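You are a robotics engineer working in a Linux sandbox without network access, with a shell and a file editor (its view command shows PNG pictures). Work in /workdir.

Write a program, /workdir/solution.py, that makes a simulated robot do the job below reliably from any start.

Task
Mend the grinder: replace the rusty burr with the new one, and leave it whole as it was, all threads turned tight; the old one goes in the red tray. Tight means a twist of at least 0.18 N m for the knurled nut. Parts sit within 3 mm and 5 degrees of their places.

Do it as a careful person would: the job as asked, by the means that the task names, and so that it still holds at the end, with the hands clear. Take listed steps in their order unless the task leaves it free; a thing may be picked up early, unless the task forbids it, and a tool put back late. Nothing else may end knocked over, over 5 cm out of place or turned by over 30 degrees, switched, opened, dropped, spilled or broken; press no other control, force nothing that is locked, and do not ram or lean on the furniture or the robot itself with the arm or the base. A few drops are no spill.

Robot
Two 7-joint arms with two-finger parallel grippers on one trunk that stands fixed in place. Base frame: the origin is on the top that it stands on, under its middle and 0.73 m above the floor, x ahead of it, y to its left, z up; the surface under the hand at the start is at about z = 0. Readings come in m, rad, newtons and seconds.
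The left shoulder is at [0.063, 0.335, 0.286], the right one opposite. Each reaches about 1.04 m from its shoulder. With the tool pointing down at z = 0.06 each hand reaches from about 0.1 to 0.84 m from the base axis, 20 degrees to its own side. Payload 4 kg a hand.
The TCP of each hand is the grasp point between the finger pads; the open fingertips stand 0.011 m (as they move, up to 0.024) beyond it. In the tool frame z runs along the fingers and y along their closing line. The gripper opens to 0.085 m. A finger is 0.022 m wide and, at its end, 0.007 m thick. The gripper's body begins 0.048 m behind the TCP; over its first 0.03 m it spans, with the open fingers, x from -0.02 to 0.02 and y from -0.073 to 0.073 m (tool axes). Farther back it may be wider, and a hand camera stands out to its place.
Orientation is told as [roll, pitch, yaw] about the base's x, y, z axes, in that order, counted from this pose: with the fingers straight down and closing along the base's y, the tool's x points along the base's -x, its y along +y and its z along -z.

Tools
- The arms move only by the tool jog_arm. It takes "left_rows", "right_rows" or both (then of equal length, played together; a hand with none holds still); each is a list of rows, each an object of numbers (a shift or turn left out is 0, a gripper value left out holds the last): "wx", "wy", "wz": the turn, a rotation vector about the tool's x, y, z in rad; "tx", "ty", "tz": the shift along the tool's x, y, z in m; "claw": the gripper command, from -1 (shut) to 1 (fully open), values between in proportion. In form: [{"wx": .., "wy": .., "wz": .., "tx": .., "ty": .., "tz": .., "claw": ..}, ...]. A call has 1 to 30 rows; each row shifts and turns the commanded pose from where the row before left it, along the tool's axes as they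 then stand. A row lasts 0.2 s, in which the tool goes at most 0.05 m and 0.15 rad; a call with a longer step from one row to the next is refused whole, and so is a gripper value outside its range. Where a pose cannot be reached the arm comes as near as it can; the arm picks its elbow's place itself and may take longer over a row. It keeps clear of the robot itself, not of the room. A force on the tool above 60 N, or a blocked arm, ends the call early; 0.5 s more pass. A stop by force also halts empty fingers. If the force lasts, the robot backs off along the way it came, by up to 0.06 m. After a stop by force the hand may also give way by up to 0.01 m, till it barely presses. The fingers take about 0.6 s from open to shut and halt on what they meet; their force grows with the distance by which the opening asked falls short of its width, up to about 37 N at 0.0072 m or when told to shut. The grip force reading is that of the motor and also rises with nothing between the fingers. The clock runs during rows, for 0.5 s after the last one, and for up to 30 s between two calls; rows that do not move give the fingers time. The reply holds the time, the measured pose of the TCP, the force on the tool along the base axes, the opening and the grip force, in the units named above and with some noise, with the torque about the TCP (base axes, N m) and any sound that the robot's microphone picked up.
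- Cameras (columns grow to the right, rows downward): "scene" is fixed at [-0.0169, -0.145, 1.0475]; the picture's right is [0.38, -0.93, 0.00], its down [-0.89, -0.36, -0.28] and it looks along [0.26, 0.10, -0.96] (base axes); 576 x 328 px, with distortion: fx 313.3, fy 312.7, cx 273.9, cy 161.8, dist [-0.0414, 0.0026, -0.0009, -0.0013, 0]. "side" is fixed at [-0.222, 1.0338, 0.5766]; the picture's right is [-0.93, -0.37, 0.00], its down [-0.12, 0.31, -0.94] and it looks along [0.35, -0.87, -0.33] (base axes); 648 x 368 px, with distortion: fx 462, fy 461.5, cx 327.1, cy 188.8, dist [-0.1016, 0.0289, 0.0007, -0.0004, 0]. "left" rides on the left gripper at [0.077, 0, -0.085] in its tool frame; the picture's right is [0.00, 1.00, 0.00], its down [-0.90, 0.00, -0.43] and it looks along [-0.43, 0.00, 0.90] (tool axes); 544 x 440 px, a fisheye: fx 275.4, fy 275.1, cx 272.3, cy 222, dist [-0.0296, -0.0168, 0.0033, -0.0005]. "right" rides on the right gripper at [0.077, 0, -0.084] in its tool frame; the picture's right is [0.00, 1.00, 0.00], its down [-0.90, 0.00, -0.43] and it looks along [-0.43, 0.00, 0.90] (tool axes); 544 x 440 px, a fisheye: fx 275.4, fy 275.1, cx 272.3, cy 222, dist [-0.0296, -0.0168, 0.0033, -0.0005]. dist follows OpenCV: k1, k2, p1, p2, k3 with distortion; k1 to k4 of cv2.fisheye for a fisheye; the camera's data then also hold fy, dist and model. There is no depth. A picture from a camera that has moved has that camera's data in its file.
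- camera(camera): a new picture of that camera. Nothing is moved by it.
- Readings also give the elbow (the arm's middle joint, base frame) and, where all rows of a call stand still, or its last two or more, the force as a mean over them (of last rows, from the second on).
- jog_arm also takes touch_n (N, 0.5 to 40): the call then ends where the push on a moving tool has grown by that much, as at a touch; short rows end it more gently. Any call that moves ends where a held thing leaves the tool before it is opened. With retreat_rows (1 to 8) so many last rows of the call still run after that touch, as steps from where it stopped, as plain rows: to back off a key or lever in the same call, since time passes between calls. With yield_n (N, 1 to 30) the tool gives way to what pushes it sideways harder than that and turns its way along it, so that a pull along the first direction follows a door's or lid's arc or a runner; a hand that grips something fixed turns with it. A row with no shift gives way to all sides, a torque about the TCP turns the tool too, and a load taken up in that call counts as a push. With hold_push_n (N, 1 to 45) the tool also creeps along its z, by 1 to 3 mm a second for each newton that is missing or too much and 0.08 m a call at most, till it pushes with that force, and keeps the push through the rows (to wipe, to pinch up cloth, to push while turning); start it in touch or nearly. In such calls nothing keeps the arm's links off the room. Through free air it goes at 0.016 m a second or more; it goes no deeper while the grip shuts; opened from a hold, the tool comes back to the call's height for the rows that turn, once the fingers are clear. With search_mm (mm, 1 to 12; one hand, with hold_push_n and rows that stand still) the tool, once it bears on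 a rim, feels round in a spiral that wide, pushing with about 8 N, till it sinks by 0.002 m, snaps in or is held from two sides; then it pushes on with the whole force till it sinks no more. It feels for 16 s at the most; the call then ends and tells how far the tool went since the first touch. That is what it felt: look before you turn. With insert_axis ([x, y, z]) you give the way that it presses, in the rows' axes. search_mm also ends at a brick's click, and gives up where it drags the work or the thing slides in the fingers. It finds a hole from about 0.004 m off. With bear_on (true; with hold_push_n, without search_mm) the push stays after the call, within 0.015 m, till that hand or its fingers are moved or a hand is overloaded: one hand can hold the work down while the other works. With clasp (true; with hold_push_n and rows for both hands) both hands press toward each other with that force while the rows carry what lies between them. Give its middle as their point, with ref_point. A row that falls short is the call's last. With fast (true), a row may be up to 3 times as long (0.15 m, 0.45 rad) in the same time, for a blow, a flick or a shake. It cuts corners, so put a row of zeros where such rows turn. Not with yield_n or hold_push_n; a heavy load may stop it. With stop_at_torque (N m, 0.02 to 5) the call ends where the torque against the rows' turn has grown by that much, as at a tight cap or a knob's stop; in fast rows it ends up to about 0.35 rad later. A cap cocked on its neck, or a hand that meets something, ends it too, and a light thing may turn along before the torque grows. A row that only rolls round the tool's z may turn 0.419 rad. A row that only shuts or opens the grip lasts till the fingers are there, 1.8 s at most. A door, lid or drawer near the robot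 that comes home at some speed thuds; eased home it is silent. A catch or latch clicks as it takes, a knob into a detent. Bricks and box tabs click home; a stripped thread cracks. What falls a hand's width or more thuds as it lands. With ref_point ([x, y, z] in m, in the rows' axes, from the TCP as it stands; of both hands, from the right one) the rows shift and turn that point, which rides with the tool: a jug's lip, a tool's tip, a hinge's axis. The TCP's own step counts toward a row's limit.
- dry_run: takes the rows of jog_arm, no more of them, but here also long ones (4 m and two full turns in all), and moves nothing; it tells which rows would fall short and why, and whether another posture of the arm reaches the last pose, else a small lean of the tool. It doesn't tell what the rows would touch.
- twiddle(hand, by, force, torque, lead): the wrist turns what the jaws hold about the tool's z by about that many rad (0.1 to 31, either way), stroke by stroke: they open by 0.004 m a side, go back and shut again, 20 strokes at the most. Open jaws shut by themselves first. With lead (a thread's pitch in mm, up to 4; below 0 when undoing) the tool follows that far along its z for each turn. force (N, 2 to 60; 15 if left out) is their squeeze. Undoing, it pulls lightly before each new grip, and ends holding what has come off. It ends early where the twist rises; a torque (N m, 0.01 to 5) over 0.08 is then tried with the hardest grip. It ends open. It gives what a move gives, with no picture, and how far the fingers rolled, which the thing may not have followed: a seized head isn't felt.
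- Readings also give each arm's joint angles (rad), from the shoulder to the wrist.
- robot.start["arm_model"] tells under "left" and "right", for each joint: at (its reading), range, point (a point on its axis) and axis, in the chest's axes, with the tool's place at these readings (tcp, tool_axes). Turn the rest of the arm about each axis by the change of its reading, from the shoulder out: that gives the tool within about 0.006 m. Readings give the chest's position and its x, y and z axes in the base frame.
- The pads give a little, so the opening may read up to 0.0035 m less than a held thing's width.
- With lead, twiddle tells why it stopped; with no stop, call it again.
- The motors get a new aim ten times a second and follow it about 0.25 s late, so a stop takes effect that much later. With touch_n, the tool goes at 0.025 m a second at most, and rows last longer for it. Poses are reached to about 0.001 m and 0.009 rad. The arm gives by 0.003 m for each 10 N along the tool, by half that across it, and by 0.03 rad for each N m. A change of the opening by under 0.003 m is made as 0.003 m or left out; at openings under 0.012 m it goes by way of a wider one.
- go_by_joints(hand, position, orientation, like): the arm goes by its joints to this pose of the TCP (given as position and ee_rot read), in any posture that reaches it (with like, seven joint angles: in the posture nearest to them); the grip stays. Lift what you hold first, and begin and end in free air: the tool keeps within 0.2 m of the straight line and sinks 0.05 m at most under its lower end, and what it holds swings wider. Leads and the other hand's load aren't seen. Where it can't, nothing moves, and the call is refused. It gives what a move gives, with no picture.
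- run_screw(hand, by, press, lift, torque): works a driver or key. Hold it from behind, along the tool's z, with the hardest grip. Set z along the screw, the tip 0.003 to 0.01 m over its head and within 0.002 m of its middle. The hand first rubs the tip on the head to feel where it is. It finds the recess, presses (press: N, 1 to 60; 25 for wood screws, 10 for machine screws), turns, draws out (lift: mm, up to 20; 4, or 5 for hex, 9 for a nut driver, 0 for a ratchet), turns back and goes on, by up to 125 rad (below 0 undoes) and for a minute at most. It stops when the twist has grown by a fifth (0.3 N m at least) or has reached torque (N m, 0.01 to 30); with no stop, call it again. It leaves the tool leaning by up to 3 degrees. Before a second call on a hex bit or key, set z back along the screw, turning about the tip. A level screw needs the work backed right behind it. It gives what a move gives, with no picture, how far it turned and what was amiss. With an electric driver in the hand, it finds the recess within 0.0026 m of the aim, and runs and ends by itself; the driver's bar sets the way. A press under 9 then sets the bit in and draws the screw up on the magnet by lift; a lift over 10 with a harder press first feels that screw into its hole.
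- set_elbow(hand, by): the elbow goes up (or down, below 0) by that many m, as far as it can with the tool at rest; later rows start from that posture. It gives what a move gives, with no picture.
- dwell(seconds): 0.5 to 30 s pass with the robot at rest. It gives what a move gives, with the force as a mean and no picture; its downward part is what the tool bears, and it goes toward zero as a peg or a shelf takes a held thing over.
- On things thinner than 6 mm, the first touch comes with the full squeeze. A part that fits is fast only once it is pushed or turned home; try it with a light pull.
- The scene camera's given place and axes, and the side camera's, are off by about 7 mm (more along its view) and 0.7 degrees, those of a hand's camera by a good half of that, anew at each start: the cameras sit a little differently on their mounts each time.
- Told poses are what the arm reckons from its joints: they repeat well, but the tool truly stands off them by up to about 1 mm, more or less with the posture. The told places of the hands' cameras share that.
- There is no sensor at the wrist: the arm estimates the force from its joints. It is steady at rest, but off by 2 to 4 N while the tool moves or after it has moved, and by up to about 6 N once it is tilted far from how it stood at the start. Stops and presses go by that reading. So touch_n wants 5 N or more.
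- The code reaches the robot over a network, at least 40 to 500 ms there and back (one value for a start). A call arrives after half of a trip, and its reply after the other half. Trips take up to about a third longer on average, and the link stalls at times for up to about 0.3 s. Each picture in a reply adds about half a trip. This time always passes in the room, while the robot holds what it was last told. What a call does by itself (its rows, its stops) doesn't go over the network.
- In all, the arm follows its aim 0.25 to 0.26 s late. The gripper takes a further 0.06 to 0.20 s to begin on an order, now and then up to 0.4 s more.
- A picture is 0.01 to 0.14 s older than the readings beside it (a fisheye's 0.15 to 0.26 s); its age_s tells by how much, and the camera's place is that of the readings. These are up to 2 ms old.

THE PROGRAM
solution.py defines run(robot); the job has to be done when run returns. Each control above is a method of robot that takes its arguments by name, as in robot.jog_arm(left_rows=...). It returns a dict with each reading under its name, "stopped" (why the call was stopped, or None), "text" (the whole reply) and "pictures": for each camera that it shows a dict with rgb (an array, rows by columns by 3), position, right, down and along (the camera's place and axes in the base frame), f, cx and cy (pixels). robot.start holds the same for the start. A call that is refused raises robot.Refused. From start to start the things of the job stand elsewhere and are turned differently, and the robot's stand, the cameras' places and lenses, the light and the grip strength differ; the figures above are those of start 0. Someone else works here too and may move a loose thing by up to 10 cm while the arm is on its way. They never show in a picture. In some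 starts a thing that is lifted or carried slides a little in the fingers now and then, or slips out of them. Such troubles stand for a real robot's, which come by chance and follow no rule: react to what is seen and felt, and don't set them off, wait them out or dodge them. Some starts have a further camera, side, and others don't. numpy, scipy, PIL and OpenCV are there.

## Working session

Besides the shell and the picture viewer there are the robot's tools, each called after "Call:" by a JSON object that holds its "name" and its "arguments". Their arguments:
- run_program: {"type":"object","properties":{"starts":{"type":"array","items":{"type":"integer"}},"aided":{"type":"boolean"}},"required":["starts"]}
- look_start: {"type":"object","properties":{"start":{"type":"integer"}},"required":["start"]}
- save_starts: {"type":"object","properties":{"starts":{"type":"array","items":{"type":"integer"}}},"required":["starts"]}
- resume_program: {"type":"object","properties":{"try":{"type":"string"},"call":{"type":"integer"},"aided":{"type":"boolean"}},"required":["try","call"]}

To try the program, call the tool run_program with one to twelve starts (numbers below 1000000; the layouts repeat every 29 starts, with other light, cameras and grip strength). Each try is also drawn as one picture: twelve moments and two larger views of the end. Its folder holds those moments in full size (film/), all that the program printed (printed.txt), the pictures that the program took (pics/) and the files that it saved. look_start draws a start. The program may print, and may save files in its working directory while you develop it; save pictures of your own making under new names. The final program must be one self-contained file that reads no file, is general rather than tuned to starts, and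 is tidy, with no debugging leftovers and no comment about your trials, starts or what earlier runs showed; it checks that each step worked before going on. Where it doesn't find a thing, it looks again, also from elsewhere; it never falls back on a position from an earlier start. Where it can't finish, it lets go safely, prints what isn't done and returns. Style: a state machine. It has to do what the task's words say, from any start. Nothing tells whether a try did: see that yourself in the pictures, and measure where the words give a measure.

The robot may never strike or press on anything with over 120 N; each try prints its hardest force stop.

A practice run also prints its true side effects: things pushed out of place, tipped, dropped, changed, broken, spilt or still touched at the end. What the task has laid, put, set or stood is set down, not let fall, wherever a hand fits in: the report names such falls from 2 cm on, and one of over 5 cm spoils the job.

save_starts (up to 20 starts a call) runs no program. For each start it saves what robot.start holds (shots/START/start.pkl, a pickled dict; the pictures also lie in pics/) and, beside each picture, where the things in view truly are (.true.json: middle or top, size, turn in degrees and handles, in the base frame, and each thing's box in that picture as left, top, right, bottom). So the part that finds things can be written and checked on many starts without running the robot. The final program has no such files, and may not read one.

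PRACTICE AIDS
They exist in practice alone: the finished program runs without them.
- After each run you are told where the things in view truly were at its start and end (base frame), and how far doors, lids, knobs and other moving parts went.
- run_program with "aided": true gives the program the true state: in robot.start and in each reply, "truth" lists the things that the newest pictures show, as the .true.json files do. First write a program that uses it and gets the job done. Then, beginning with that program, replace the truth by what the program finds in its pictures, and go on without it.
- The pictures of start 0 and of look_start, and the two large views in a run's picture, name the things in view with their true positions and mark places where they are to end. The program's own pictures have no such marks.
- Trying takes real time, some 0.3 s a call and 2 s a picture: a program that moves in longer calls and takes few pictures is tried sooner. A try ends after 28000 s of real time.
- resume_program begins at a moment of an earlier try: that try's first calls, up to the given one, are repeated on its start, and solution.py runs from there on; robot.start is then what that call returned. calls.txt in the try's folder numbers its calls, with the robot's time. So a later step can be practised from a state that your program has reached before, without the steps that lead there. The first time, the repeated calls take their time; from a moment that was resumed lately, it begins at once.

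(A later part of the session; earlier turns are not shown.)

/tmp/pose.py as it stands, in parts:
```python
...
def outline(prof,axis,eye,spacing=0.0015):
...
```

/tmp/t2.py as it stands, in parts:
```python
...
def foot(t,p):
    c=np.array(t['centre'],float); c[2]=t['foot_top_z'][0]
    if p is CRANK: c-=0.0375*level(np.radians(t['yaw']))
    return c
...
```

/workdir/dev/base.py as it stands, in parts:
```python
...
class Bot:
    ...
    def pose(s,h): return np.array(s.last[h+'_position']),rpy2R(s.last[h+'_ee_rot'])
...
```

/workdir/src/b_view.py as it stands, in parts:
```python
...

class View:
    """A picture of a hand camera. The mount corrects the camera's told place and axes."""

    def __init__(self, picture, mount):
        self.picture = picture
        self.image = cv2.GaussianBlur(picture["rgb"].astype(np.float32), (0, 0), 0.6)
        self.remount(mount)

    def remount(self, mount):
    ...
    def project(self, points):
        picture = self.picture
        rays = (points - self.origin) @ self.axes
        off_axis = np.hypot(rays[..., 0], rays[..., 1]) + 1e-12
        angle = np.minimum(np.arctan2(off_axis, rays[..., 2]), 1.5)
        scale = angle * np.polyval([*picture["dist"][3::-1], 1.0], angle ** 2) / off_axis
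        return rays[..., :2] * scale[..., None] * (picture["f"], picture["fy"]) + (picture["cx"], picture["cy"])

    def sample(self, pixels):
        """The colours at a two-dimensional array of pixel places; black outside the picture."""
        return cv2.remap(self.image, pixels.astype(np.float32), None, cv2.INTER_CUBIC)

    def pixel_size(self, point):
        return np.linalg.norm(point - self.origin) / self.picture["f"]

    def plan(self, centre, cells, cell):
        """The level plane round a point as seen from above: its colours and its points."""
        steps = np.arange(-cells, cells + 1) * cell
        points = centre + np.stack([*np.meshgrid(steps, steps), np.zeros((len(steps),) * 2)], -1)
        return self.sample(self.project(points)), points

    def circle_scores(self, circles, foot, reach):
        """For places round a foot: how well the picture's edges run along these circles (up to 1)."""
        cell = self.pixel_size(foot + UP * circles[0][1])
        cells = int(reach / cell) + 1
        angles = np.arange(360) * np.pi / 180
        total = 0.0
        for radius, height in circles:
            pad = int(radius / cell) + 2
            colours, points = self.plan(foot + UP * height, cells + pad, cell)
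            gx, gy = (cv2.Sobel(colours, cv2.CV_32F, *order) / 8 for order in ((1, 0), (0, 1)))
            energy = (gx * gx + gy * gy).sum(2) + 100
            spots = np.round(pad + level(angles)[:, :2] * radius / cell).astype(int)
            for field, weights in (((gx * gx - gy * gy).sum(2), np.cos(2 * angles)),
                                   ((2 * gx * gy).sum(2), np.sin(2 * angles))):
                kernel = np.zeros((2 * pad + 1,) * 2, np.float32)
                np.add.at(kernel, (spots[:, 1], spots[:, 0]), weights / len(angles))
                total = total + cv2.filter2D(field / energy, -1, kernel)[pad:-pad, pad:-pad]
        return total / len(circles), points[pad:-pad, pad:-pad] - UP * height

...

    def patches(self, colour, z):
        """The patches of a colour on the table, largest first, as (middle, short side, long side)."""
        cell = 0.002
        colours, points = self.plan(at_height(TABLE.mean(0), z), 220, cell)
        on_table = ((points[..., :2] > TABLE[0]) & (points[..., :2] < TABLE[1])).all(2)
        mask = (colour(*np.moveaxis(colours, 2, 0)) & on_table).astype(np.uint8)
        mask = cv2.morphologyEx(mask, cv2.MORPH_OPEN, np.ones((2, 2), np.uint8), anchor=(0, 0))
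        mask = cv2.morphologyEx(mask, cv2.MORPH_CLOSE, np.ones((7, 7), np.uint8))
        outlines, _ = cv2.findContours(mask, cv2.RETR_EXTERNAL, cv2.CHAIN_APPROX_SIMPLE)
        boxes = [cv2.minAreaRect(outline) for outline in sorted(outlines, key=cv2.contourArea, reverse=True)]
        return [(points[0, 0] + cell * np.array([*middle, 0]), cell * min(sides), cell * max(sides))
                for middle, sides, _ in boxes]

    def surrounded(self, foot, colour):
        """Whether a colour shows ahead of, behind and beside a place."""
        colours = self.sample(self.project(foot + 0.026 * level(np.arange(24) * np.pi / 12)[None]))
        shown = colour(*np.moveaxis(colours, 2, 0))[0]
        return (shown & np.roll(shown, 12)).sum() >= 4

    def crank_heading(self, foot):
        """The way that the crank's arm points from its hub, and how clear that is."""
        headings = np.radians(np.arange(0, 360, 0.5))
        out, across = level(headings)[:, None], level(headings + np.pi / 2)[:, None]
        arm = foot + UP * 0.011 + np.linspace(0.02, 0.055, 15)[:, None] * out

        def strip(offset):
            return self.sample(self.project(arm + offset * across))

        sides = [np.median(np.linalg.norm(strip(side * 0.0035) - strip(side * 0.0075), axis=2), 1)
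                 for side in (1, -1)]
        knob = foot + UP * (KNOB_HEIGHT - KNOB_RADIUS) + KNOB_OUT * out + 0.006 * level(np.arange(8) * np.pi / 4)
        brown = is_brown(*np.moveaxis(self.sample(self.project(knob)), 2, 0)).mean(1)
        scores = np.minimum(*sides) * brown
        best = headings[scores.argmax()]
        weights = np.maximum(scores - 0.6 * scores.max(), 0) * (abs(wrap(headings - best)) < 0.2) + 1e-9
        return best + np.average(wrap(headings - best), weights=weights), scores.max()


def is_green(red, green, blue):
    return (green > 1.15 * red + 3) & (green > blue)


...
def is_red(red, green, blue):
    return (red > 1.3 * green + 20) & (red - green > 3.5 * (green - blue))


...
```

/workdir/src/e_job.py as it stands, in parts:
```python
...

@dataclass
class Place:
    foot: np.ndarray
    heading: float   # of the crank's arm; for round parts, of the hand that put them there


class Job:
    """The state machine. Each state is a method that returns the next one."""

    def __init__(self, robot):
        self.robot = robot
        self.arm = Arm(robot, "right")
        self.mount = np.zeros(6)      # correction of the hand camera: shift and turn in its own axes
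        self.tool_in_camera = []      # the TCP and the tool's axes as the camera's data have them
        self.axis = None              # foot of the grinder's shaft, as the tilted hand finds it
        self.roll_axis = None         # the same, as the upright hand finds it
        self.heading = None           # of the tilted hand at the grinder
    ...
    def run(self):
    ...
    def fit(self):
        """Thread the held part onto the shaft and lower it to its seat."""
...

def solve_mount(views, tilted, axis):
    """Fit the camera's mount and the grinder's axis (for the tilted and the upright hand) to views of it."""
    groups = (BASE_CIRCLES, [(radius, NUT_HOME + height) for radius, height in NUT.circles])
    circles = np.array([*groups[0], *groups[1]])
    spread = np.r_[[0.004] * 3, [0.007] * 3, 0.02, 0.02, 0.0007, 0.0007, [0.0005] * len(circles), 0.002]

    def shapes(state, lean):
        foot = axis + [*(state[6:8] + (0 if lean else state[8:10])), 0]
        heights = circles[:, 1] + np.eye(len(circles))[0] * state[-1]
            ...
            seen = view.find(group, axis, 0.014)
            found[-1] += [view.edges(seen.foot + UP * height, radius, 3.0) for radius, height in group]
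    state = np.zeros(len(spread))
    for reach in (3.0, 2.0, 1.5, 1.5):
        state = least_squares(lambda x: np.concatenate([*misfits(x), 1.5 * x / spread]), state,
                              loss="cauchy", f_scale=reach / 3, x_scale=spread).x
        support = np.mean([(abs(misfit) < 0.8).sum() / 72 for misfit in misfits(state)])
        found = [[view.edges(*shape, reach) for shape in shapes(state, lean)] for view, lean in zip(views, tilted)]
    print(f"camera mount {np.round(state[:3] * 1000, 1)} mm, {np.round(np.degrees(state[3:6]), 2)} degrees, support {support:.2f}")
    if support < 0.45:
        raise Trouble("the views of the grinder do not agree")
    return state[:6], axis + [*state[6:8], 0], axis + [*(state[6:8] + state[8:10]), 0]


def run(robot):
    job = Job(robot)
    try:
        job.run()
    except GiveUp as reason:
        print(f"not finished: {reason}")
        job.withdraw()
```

```bash
cd /workdir; cp -r src /tmp/src_before_rescue; cat > src/a_head.py <<'E'
"""Mend the spice grinder: swap its rusty cone burr for the new one.

The grinder is a stack on a fixed shaft: cone burr, ring burr, hopper, lid, crank and knurled nut.
The right arm does the work. Its hand is mostly tilted so that the hand camera looks straight down
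on the grasp point, where every part shows as a set of concentric circles. A part that is dropped
or moved is searched for, stood upright if it has tumbled, and taken anew.
Lengths are in metres, angles in radians, places in the robot's base frame.
"""
from dataclasses import dataclass
from functools import cached_property
from itertools import chain

import cv2
import numpy as np
from scipy.optimize import least_squares
from scipy.spatial.transform import Rotation

UP = np.array([0.0, 0.0, 1.0])


def level(angle):
    """The horizontal unit vector(s) of a heading."""
    angle = np.asarray(angle, float)
    return np.stack([np.cos(angle), np.sin(angle), np.zeros_like(angle)], -1)


def leaning(heading, lean):
    """The unit vector(s) leaning from straight up toward a heading."""
    lean = np.asarray(lean)[..., None]
    return np.cos(lean) * UP + np.sin(lean) * level(heading)


def wrap(angle, period=2 * np.pi):
    return (angle + period / 2) % period - period / 2


def at_height(point, z):
    return np.array([point[0], point[1], z])


def apart(a, b):
    """The horizontal distance between points."""
    return np.linalg.norm((np.asarray(a) - np.asarray(b))[..., :2], axis=-1)


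def unit(vectors):
    return vectors / (np.linalg.norm(vectors, axis=-1, keepdims=True) + 1e-12)


def grid(*axes):
    """All combinations of these coordinates, as rows."""
    return np.stack(np.meshgrid(*axes), -1).reshape(-1, len(axes))


# ---------------------------------------------------------------- the things

@dataclass(frozen=True)
class Part:
    """A round part. Heights count from its foot, except seat and mouth, which count from the table."""
    name: str
    seat: float      # where its foot rests on the grinder
    mouth: float     # where its foot enters what guides it to the seat
    width: float     # between the pads
    hold: float      # where the fingers' lowest point goes
    circles: tuple   # (radius, height) of the edges that show from above
    profile: tuple   # (radius, height) of the corners of its cross-section, in mm
    leans: tuple = (0.0, np.pi / 2, np.pi)   # of its axis, in the ways that it can rest on the table

    @cached_property
    def corners(self):
        return np.array(self.profile) / 1000

    @property
    def radius(self):
        return self.corners[:, 0].max()

    @property
    def height(self):
        return self.corners[:, 1].max()

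    def foot_height(self, lean):
        """How high the middle of its foot is when it rests at this lean."""
        return (self.corners @ (np.sin(lean), -np.cos(lean))).max()


SHAFT_TOP = 0.177
CONE = ((4, 0), (15.5, 0), (7.9, 19), (7.9, 30), (4, 30))
OLD_BURR = Part("rusty burr", 0.070, SHAFT_TOP, 0.015, 0.022, ((0.0041, 0.030), (0.0160, 0.004)), CONE, (0.0, 1.85, np.pi))
NEW_BURR = Part("new burr", 0.070, SHAFT_TOP, 0.015, 0.022, ((0.0079, 0.030), (0.0040, 0.030)), CONE, (0.0, 1.85, np.pi))
RING = Part("ring burr", 0.070, 0.076, 0.045, 0.009, ((0.0220, 0.024), (0.0186, 0.024)),
            ((17, 0), (22.4, 0), (22.4, 24), (18.7, 24), (12.9, 15)))
HOPPER = Part("hopper", 0.087, 0.094, 0.053, 0.025, ((0.0262, 0.050), (0.0238, 0.050)),
              ((24, 0), (26.5, 0), (26.5, 50), (24, 50), (22.7, 15), (18.4, 7), (24, 7)))
LID = Part("lid", 0.131, SHAFT_TOP, 0.053, 0.007, ((0.0260, 0.0155), (0.0039, 0.019)),
           ((4, 0), (23.3, 0), (23.3, 6), (26.3, 6), (26.3, 15.5), (10.5, 15.5), (10.5, 19), (4, 19)))
CRANK = Part("crank", 0.150, SHAFT_TOP, 0.021, 0.003, ((0.0106, 0.014), (0.0040, 0.014)),
             ((4, 0), (10.8, 0), (10.8, 14), (4, 14)), (0.0,))
NUT = Part("nut", 0.171, SHAFT_TOP, 0.026, 0.004, ((0.0128, 0.016), (0.0040, 0.016)),
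           ((4, 0), (8.7, 0), (8.7, 4.5), (13, 4.5), (13, 16), (4, 16)))
STACK = (NEW_BURR, RING, HOPPER, LID, CRANK, NUT)

BASE_CIRCLES = ((0.055, 0.0095),)
NUT_HOME = 0.164           # the nut's foot when it is tight
PITCH = 0.00125
KNOB_OUT, KNOB_RADIUS, KNOB_HEIGHT = 0.075, 0.0115, 0.040
TRAY_SIDE, DISH_SIDE, TRAY_FLOOR = 0.11, 0.09, 0.004


@dataclass
class Place:
    """Where and how a part rests."""
    part: Part
    foot: np.ndarray
    heading: float = 0.0   # of the crank's arm; of other parts, the way that their axis leans
    lean: float = 0.0
    sure: bool = False     # it was stood there with the hand knowing just how it held it

    @property
    def axis(self):
        return leaning(self.heading, self.lean)

    @property
    def middle(self):
        return self.foot + self.axis * self.part.height / 2

    @property
    def on_side(self):
        return 0 < self.lean < np.pi

    def posts(self):
        """The room that it takes, as upright posts (x, y, radius, top); the first is the part's round body."""
        part, middle = self.part, self.middle
        if self.on_side:
            return [(*middle[:2], np.hypot(part.radius, part.height / 2), middle[2] + part.radius)]
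        arm = [(*(self.foot + out * level(self.heading))[:2], KNOB_RADIUS, self.foot[2] + top)
               for out, top in ((0.05, part.height), (KNOB_OUT, KNOB_HEIGHT))]
        return [(*middle[:2], part.radius, middle[2] + part.height / 2)] + (arm if part is CRANK else [])

E
python - <<'E'
s=open('/workdir/src/b_view.py').read()
s=s.replace('''        self.image = cv2.GaussianBlur(picture["rgb"].astype(np.float32), (0, 0), 0.6)
''','''        self.image = blurred(picture["rgb"].astype(np.float32), 0.6)
''')
s=s.replace('''    def patches(self, colour, z):''','''    def apparent_height(self, circles, foot, depth):
        """The height of a foot straight below the camera, up to depth under this one, from the size of its circles."""
        scores, feet = max((self.circle_scores(circles, foot - UP * lower, 0.006)
                            for lower in np.arange(-0.002, depth, 0.002)), key=lambda result: result[0].max())
        seen = self.fit(circles, feet.reshape(-1, 3)[scores.argmax()])
        distance = self.origin[2] - seen.foot[2] - circles[0][1]
        return seen.foot[2] + distance * (1 - 1 / seen.size)

    @cached_property
    def edge_field(self):
        """At each pixel a quadratic form that is large for the normal of an edge there, however faint."""
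        gx, gy = gradients(self.image)
        forms = np.stack([(gx * gx).sum(2), 2 * (gx * gy).sum(2), (gy * gy).sum(2)], 2)
        energy = forms[..., :1] + forms[..., 2:]
        nearby = cv2.dilate(energy, np.ones((3, 3)))[..., None]
        return (forms - 0.3 * energy * np.float32([1, 0, 1])) / (nearby + 10)

    def agreement(self, part, axis, middles, blur):
        """How much edge shows along the outline of a part at each of these middles, and that outline's length."""
        centre = middles.mean(0)
        points, along = outline(part, axis, self.origin - centre)
        cell = self.pixel_size(centre)
        steps = (self.project(centre + points + 1e-4 * along) - self.project(centre + points)) * cell / 1e-4
        lengths, (dx, dy) = np.linalg.norm(steps, axis=1), unit(steps).T
        field = cv2.remap(blurred(self.edge_field, 0.5 * blur / cell),
                          self.project(middles[:, None] + points).astype(np.float32), None, cv2.INTER_LINEAR)
        return np.einsum("mpk,kp,p->m", field, np.array([dy * dy, -dx * dy, dx * dx]), lengths), lengths.sum()

    def changes(self, earlier):
        """How much each spot of the table differs from an earlier view from the same pose, and the spots."""
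        (now, points), (before, _) = (view.plan(at_height(TABLE.mean(0), 0.012), 230, 0.002) for view in (self, earlier))
        now, before = (np.log(blurred(colours, 1.0).clip(0) + 25) for colours in (now, before))
        now -= blurred(now - before, 30)
        near = np.ones((3, 3))
        excess = now - now.clip(cv2.erode(before, near), cv2.dilate(before, near))
        return blurred(np.linalg.norm(excess, axis=2), 3.5), points

    def share(self, colour, points):
        """The share of these points that shows a colour."""
        return colour(*self.sample(self.project(points[None]))[0].T).mean()

    def patches(self, colour, z):''')
s=s.replace('''            gx, gy = (cv2.Sobel(colours, cv2.CV_32F, *order) / 8 for order in ((1, 0), (0, 1)))
''','''            gx, gy = gradients(colours)
''')
a=s.index('    def surrounded'); b=s.index('    def crank_heading')
s=s[:a]+s[b:]
s=s.replace('''class View:''','''@dataclass
class Match:
    place: Place
    quality: float    # the mean strength of the edges along the outline
    evidence: float   # their sum, less what chance would give


def blurred(image, sigma):
    return cv2.GaussianBlur(image, (0, 0), sigma)


def gradients(image):
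    return [cv2.Sobel(image, cv2.CV_32F, *order) / 8 for order in ((1, 0), (0, 1))]


class View:''')
s=s.replace('''def is_green''','''def outline(part, axis, eye, spacing=0.0015):
    """The edges of a part that an eye sees, all counted from the part's middle: points and directions."""
    corners = part.corners - (0, part.height / 2)
    high = eye @ axis
    near = unit(eye - high * axis)
    side = np.cross(axis, near)
    points, along = [], []
    for (radius, height), (wider, higher) in zip(corners, np.roll(corners, -1, 0) - corners):
        angles = np.arange(0, 2 * np.pi, spacing / radius)[:, None]
        points.append(height * axis + radius * (np.cos(angles) * near + np.sin(angles) * side))
        along.append(np.cos(angles) * side - np.sin(angles) * near)
        grazing = (radius + wider * (high - height) / higher) / (eye @ near) if higher > 0 else 1.0
        for sign in (1, -1) if abs(grazing) < 1 else ():
            out = grazing * near + sign * np.sqrt(1 - grazing ** 2) * side
            flank, shares = higher * axis + wider * out, np.arange(spacing / 2, higher, spacing)[:, None] / higher
            points.append(height * axis + radius * out + shares * flank)
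            along.append(np.tile(unit(flank), (len(shares), 1)))
    points, along = np.concatenate(points), np.concatenate(along)

    def cells(places):
        return np.round(places * 4000 + (0, 128)).clip(0, 255).astype(np.int32)

    solid = cv2.erode(cv2.fillPoly(np.zeros((256, 256), np.uint8), [cells(corners)], 1), np.ones((3, 3)))
    rays = points[:, None] + np.arange(0.001, 0.075, 0.001)[:, None] * unit(eye - points)[:, None]
    passed = cells(np.stack([np.linalg.norm(np.cross(rays, axis), axis=2), rays @ axis], -1))
    seen = ~solid[passed[..., 1], passed[..., 0]].any(1)
    return points[seen], along[seen]


def match(views, part, middle, reach, lean=0.0, headings=(0.0,)):
    """The pose of a part, within reach along x, y and z of a middle, that agrees best with the edges in views."""
    for step, turn in ((0.002, 0.06), (0.001, 0.02), (0.0004, 0.0)):
        middles = middle + step * grid(*(np.arange(-count, count + 1) for count in np.ceil(np.divide(reach, step))))
        results = []
        for heading in headings:
            axis = leaning(heading, lean)
            strengths, length = map(sum, zip(*(view.agreement(part, axis, middles, step) for view in views)))
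            place = Place(part, middles[strengths.argmax()] - axis * part.height / 2, heading, lean)
            results.append(Match(place, strengths.max() / length, strengths.max() - 0.15 * length))
        best = max(results, key=lambda result: result.evidence)
        middle, reach = best.place.middle, np.minimum(reach, 1.2 * step)
        headings = best.place.heading + turn * np.arange(-2, 3) if best.place.on_side else headings
    return best


def match_resting(views, part, spot, reach):
    """The best match for a part that rests within reach of a spot, in any way that it can."""
    results, half = [], np.arange(15) * np.pi / 15
    for lean in part.leans:
        middle = spot + UP * (part.foot_height(lean) + np.cos(lean) * part.height / 2)
        for headings in (half, half + np.pi) if 0 < lean < np.pi else ([0.0],):
            results.append(match(views, part, middle, (reach, reach, 0.0), lean, headings))
    return max(results, key=lambda result: result.evidence)


def solve_mount(views, tilted, axis):
@@SOLVE@@


def is_green''',1)
e=open('/workdir/src/e_job.py').read()
solve=e[e.index('def solve_mount'):e.index('def run(robot)')].split('\n',1)[1].rstrip()
solve='\n'.join(l for l in solve.split('\n') if 'camera mount {' not in l)
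s=s.replace('@@SOLVE@@',solve)
s=s.replace('(red > 1.3 * green + 20) & (red - green > 3.5','(red > 1.2 * green + 15) & (red - green > 3.5')
open('/workdir/src/b_view.py','w').write(s)
E
cat > src/c_arm.py <<'E'


# ---------------------------------------------------------------- moving

class Trouble(Exception):
    """A step went wrong in a way that the job can come back from."""


class GiveUp(Exception):
    """The job cannot go on."""


TILT = np.radians(42)      # puts the hand camera straight over the grasp point
SCOOP = np.radians(-22)    # the tilts between which the hand can tip a part over on the table
TIPPED = np.radians(68)
FULL_GAP = 0.085
FINGER = 0.011             # half a finger's width
STROKE = 5.3               # the wrist's roll in one stroke at the nut
SHOULDER = np.array([0.063, -0.335, 0.286])


def hand_axes(heading, tilt):
    """The tool's axes, as columns, for fingers that lean from straight down toward a heading."""
    x, z = leaning(heading, np.pi / 2 - tilt), leaning(heading, np.pi - tilt)
    return np.stack([x, np.cross(z, x), z], -1)


def unwound(heading):
    """A heading within the turn through which the wrist can roll."""
    return wrap(heading - 1.2) + 1.2


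def heading_of(axes):
    return unwound(np.arctan2(axes[1, 1], axes[0, 1]) + np.pi / 2)


def handy(heading):
    """Of a heading and its opposite, the one that leaves the last joint nearer its middle."""
    return wrap(heading - 1.3, np.pi) + 1.3


def fingertips(part):
    """How far the fingertips stand beyond the TCP when they are shut on a part."""
    return np.sqrt(0.0571 ** 2 - (part.width / 2 - 0.005) ** 2) - 0.0325


def grasp_offset(part, tilt):
    """Where the foot of an upright part lies in the tool frame when it is held as intended."""
    lowest = np.array([-FINGER * np.sign(tilt), 0.0, fingertips(part)])
    return lowest - part.hold * hand_axes(0.0, tilt).T @ UP


@dataclass
class Hold:
    """How a part sits in the hand."""
    part: Part
    tilt: float           # of the hand that carries it and sets it down
    offset: np.ndarray    # of its foot, in the tool frame
    turn: float = 0.0     # from the hand's heading to its own
    lean: float = 0.0     # of its axis, with the hand at that tilt
    sure: bool = True     # it is held as intended
    bias: float = None    # of its height as the hand camera tells it

    @classmethod
    def intended(cls, part, tilt, turn=0.0):
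        return cls(part, tilt, grasp_offset(part, tilt), turn)

    @property
    def in_view(self):
        """Whether the hand camera looks straight down its axis."""
        return self.sure and self.tilt == TILT


def row(shift=(0, 0, 0), turn=(0, 0, 0), gap=None):
    values = dict(zip(("tx", "ty", "tz", "wx", "wy", "wz"), map(float, (*shift, *turn))))
    if gap is not None:
        values["claw"] = float(np.clip(2 * gap / FULL_GAP - 1, -1, 1))
    return values


class Arm:
    """One arm, with its latest readings."""

    def __init__(self, robot, side):
        self.robot, self.side, self.reply = robot, side, robot.start
        self.held_gap = None

    def read(self, name):
        return np.array(self.reply[f"{self.side}_{name}"])

    @property
    def position(self):
        return self.read("position")

    @property
    def axes(self):
        return Rotation.from_euler("xyz", self.read("ee_rot")).as_matrix() @ np.diag([-1.0, 1.0, -1.0])

    @property
    def upright(self):
        return self.axes[2, 2] < -0.999

    @property
    def plumb(self):
        """The present axes, set straight down."""
        return hand_axes(self.heading, 0.0)

    @property
    def bearing(self):
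        """The way that the arm reaches out."""
        out = self.position - SHOULDER
        return np.arctan2(out[1], out[0])

    @property
    def heading(self):
        """The hand's heading, counted on through the whole roll of the wrist."""
        if not self.upright:
            return heading_of(self.axes)
        rough = self.bearing + 1.3 * self.read("joint angles")[6]
        return rough + wrap(heading_of(self.axes) - rough)

    @property
    def gap(self):
        return float(self.read("finger_gap"))

    @property
    def holding(self):
        return self.held_gap is not None and self.gap > self.held_gap - 0.004

    def play(self, rows, **options):
        """Run rows. Tells whether a touch or twist that was asked for ended them."""
        for first in range(0, len(rows), 30):
            self.reply = self.robot.jog_arm(**{f"{self.side}_rows": rows[first:first + 30]}, **options)
            stopped = self.reply["stopped"]
            if stopped and self.held_gap:
                self.reply = self.robot.dwell(seconds=0.5)
            if self.held_gap and not self.holding:
                raise Trouble("the part left the fingers")
            if stopped and not options:
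                raise Trouble(stopped)
            if stopped:
                return True
        return False

    def rows_through(self, poses, step, swing, gap=None, gain=1.0):
        """The rows that go straight from pose to pose."""
        rows, place, facing = [], self.position, self.axes
        for position, axes in poses:
            shift = gain * (position - place)
            turn = gain * Rotation.from_matrix(facing.T @ axes).as_rotvec()
            count = int(max(np.linalg.norm(shift) / step, np.linalg.norm(turn) / swing)) + 1
            for _ in range(count):
                rows.append(row(facing.T @ shift / count, turn / count, gap))
                facing = facing @ Rotation.from_rotvec(turn / count).as_matrix()
            place = position
        return rows

    def can_go(self, poses):
        reply = self.robot.dry_run(**{f"{self.side}_rows": self.rows_through(poses, 0.15, 0.6)})
        return "every row is in reach" in reply["text"]

    def move(self, position, axes, step=0.04, gap=None, gain=1.0):
        """Go straight to a pose."""
        self.play(self.rows_through([(position, axes)], step, 0.14, gap, gain) + [row()])

    def reach(self, position, axes, tolerance=0.0015, **options):
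        """Go to a pose and correct till the tool is there."""
        self.move(position, axes, **options)
        for _ in range(4):
            error = position - self.position
            lean = Rotation.from_matrix(self.axes.T @ axes).magnitude()
            if np.linalg.norm(error * (1, 1, 0.5)) < tolerance and lean < 10 * tolerance + 0.003:
                return
            self.move(position, axes, gain=0.7)
        if np.linalg.norm(position - self.position) > 0.004:
            raise Trouble("the arm does not get to its pose")

    def lift(self, by, step=0.03, **options):
        """Go straight up, or down for a negative way. Tells whether a touch ended it."""
        count = int(abs(by) / step) + 1
        return self.play([row(self.axes.T @ UP * by / count)] * count, **options)

    def roll(self, angle, advance=0.0, **options):
        """Turn about the fingers' axis, clockwise as seen from the wrist, advancing along it."""
        count = int(abs(angle) / 0.41) + 1
        rows = [row(turn=(0, 0, angle / count))] * count
        if advance:
            rows.insert(count // 2, row(shift=(0, 0, advance)))
        return self.play(rows, **options)

    def roll_to(self, twist):
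        """Roll the upright hand to a heading counted from the way that the arm reaches out."""
        self.roll(self.heading - self.bearing - twist)

    def go_home(self):
        """Go to a pose high over the table, with the elbow up and all joints far from their ends."""
        self.reply = self.robot.go_by_joints(hand=self.side, position=[0.32, -0.04, 0.34], orientation=[0.0, 0.0, -1.2],
                                             like=[0.85, 0.2, 0.0, 1.6, 0.0, 1.3, 1.0])

    def open(self, gap):
        self.held_gap = None
        self.play([row(gap=gap)])

    def shut(self, least, most=None):
        """Grip; fails unless something of this width, or within these widths, is between the pads."""
        def as_expected():
            return least - 0.0035 < self.gap < (most or least) + 0.0035

        self.play([row(gap=0.0)])
        if most or not as_expected():
            self.play([row()] * 3)
        if not as_expected():
            raise Trouble(f"the fingers shut to {self.gap * 1000:.0f} mm, not {least * 1000:.0f} mm")
        self.held_gap = self.gap if most else min(self.gap, least)

E
cat > src/d_room.py <<'E'

# ---------------------------------------------------------------- room to move

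TABLE = np.array([[-0.12, -0.45], [0.44, 0.45]])
WRIST = np.array([0.0, 0.0, -0.31])                 # the wrist's centre and the camera, in the tool frame
CAMERA = np.array([0.077, 0.0, -0.095])
HEADINGS = np.radians(np.arange(20, 201, 5))        # those that the tilted hand is at ease with
ALL_HEADINGS = np.radians(np.arange(-100, 240, 10))
ROBOT_POSTS = [(0.06, 0.33, 0.055, 0.4), (0.06, -0.33, 0.055, 0.4), (0.0, 0.0, 0.08, 0.12), (-0.03, 0.0, 0.06, 0.6)]


def hand_balls(gap):
    """The open hand and the wrist as balls (x, y, z, radius) in the tool frame."""
    pad = gap / 2 + 0.004
    finger = [(pad, 0.010, 0.011), (pad + 0.004, -0.010, 0.013), (pad / 2 + 0.026, -0.035, 0.02), (0.045, -0.062, 0.025)]
    return np.array([(0.0, side * y, z, radius) for y, z, radius in finger for side in (1, -1)]
                    + [(0.0, 0.0, z, 0.046) for z in np.arange(-0.10, -0.32, -0.035)]
                    + [(0.0, 0.0, -0.07, 0.03), (*CAMERA, 0.03)])


def opening(part):
    return part.width + 0.022


def room_at(points, posts):
    """The distance of points from upright posts, each (x, y, radius, top)."""
    room = np.inf
    for x, y, radius, top in posts:
        aside, above = apart(points, (x, y, 0.0)) - radius, points[..., 2] - top
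        outside = np.hypot(np.maximum(aside, 0), np.maximum(above, 0))
        room = np.minimum(room, np.where(outside > 0, outside, np.maximum(aside, above)))
    return room


def hand_room(tools, axes, gap, posts, front):
    """The clearance of the hand at these poses.

    Beyond x = front stands the counter with the slanting leaflet. A wrist too near the shoulder
    counts as a lack of clearance too.
    """
    balls = hand_balls(gap)
    centres = tools[..., None, :] + np.einsum("...ij,bj->...bi", axes, balls[:, :3])
    counter = 0.8 * (front + 0.7 * np.maximum(centres[..., 2] - 0.17, 0) - centres[..., 0])
    room = (np.minimum(room_at(centres, posts), counter) - balls[:, 3]).min(-1)
    wrists = tools + axes @ WRIST - SHOULDER
    wrists[..., 2] = np.maximum(wrists[..., 2], 0)
    return np.minimum(room, np.linalg.norm(wrists, axis=-1) - 0.255)


def crowding(room, least=-np.inf):
    """The cost of little clearance, comparable to metres of way; endless below the least that will do."""
    return np.where(room < least, np.inf, 10 * np.maximum(0.025 - room, 0) + 100 * np.maximum(0.008 - room, 0))

E
sed -n '/def patches/,/def crank_heading/p' src/b_view.py
```

```text
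    def patches(self, colour, z):
        """The patches of a colour on the table, largest first, as (middle, short side, long side)."""
        cell = 0.002
        colours, points = self.plan(at_height(TABLE.mean(0), z), 220, cell)
        on_table = ((points[..., :2] > TABLE[0]) & (points[..., :2] < TABLE[1])).all(2)
        mask = (colour(*np.moveaxis(colours, 2, 0)) & on_table).astype(np.uint8)
        mask = cv2.morphologyEx(mask, cv2.MORPH_OPEN, np.ones((2, 2), np.uint8), anchor=(0, 0))
        mask = cv2.morphologyEx(mask, cv2.MORPH_CLOSE, np.ones((7, 7), np.uint8))
        outlines, _ = cv2.findContours(mask, cv2.RETR_EXTERNAL, cv2.CHAIN_APPROX_SIMPLE)
        boxes = [cv2.minAreaRect(outline) for outline in sorted(outlines, key=cv2.contourArea, reverse=True)]
        return [(points[0, 0] + cell * np.array([*middle, 0]), cell * min(sides), cell * max(sides))
                for middle, sides, _ in boxes]

    def crank_heading(self, foot):
```

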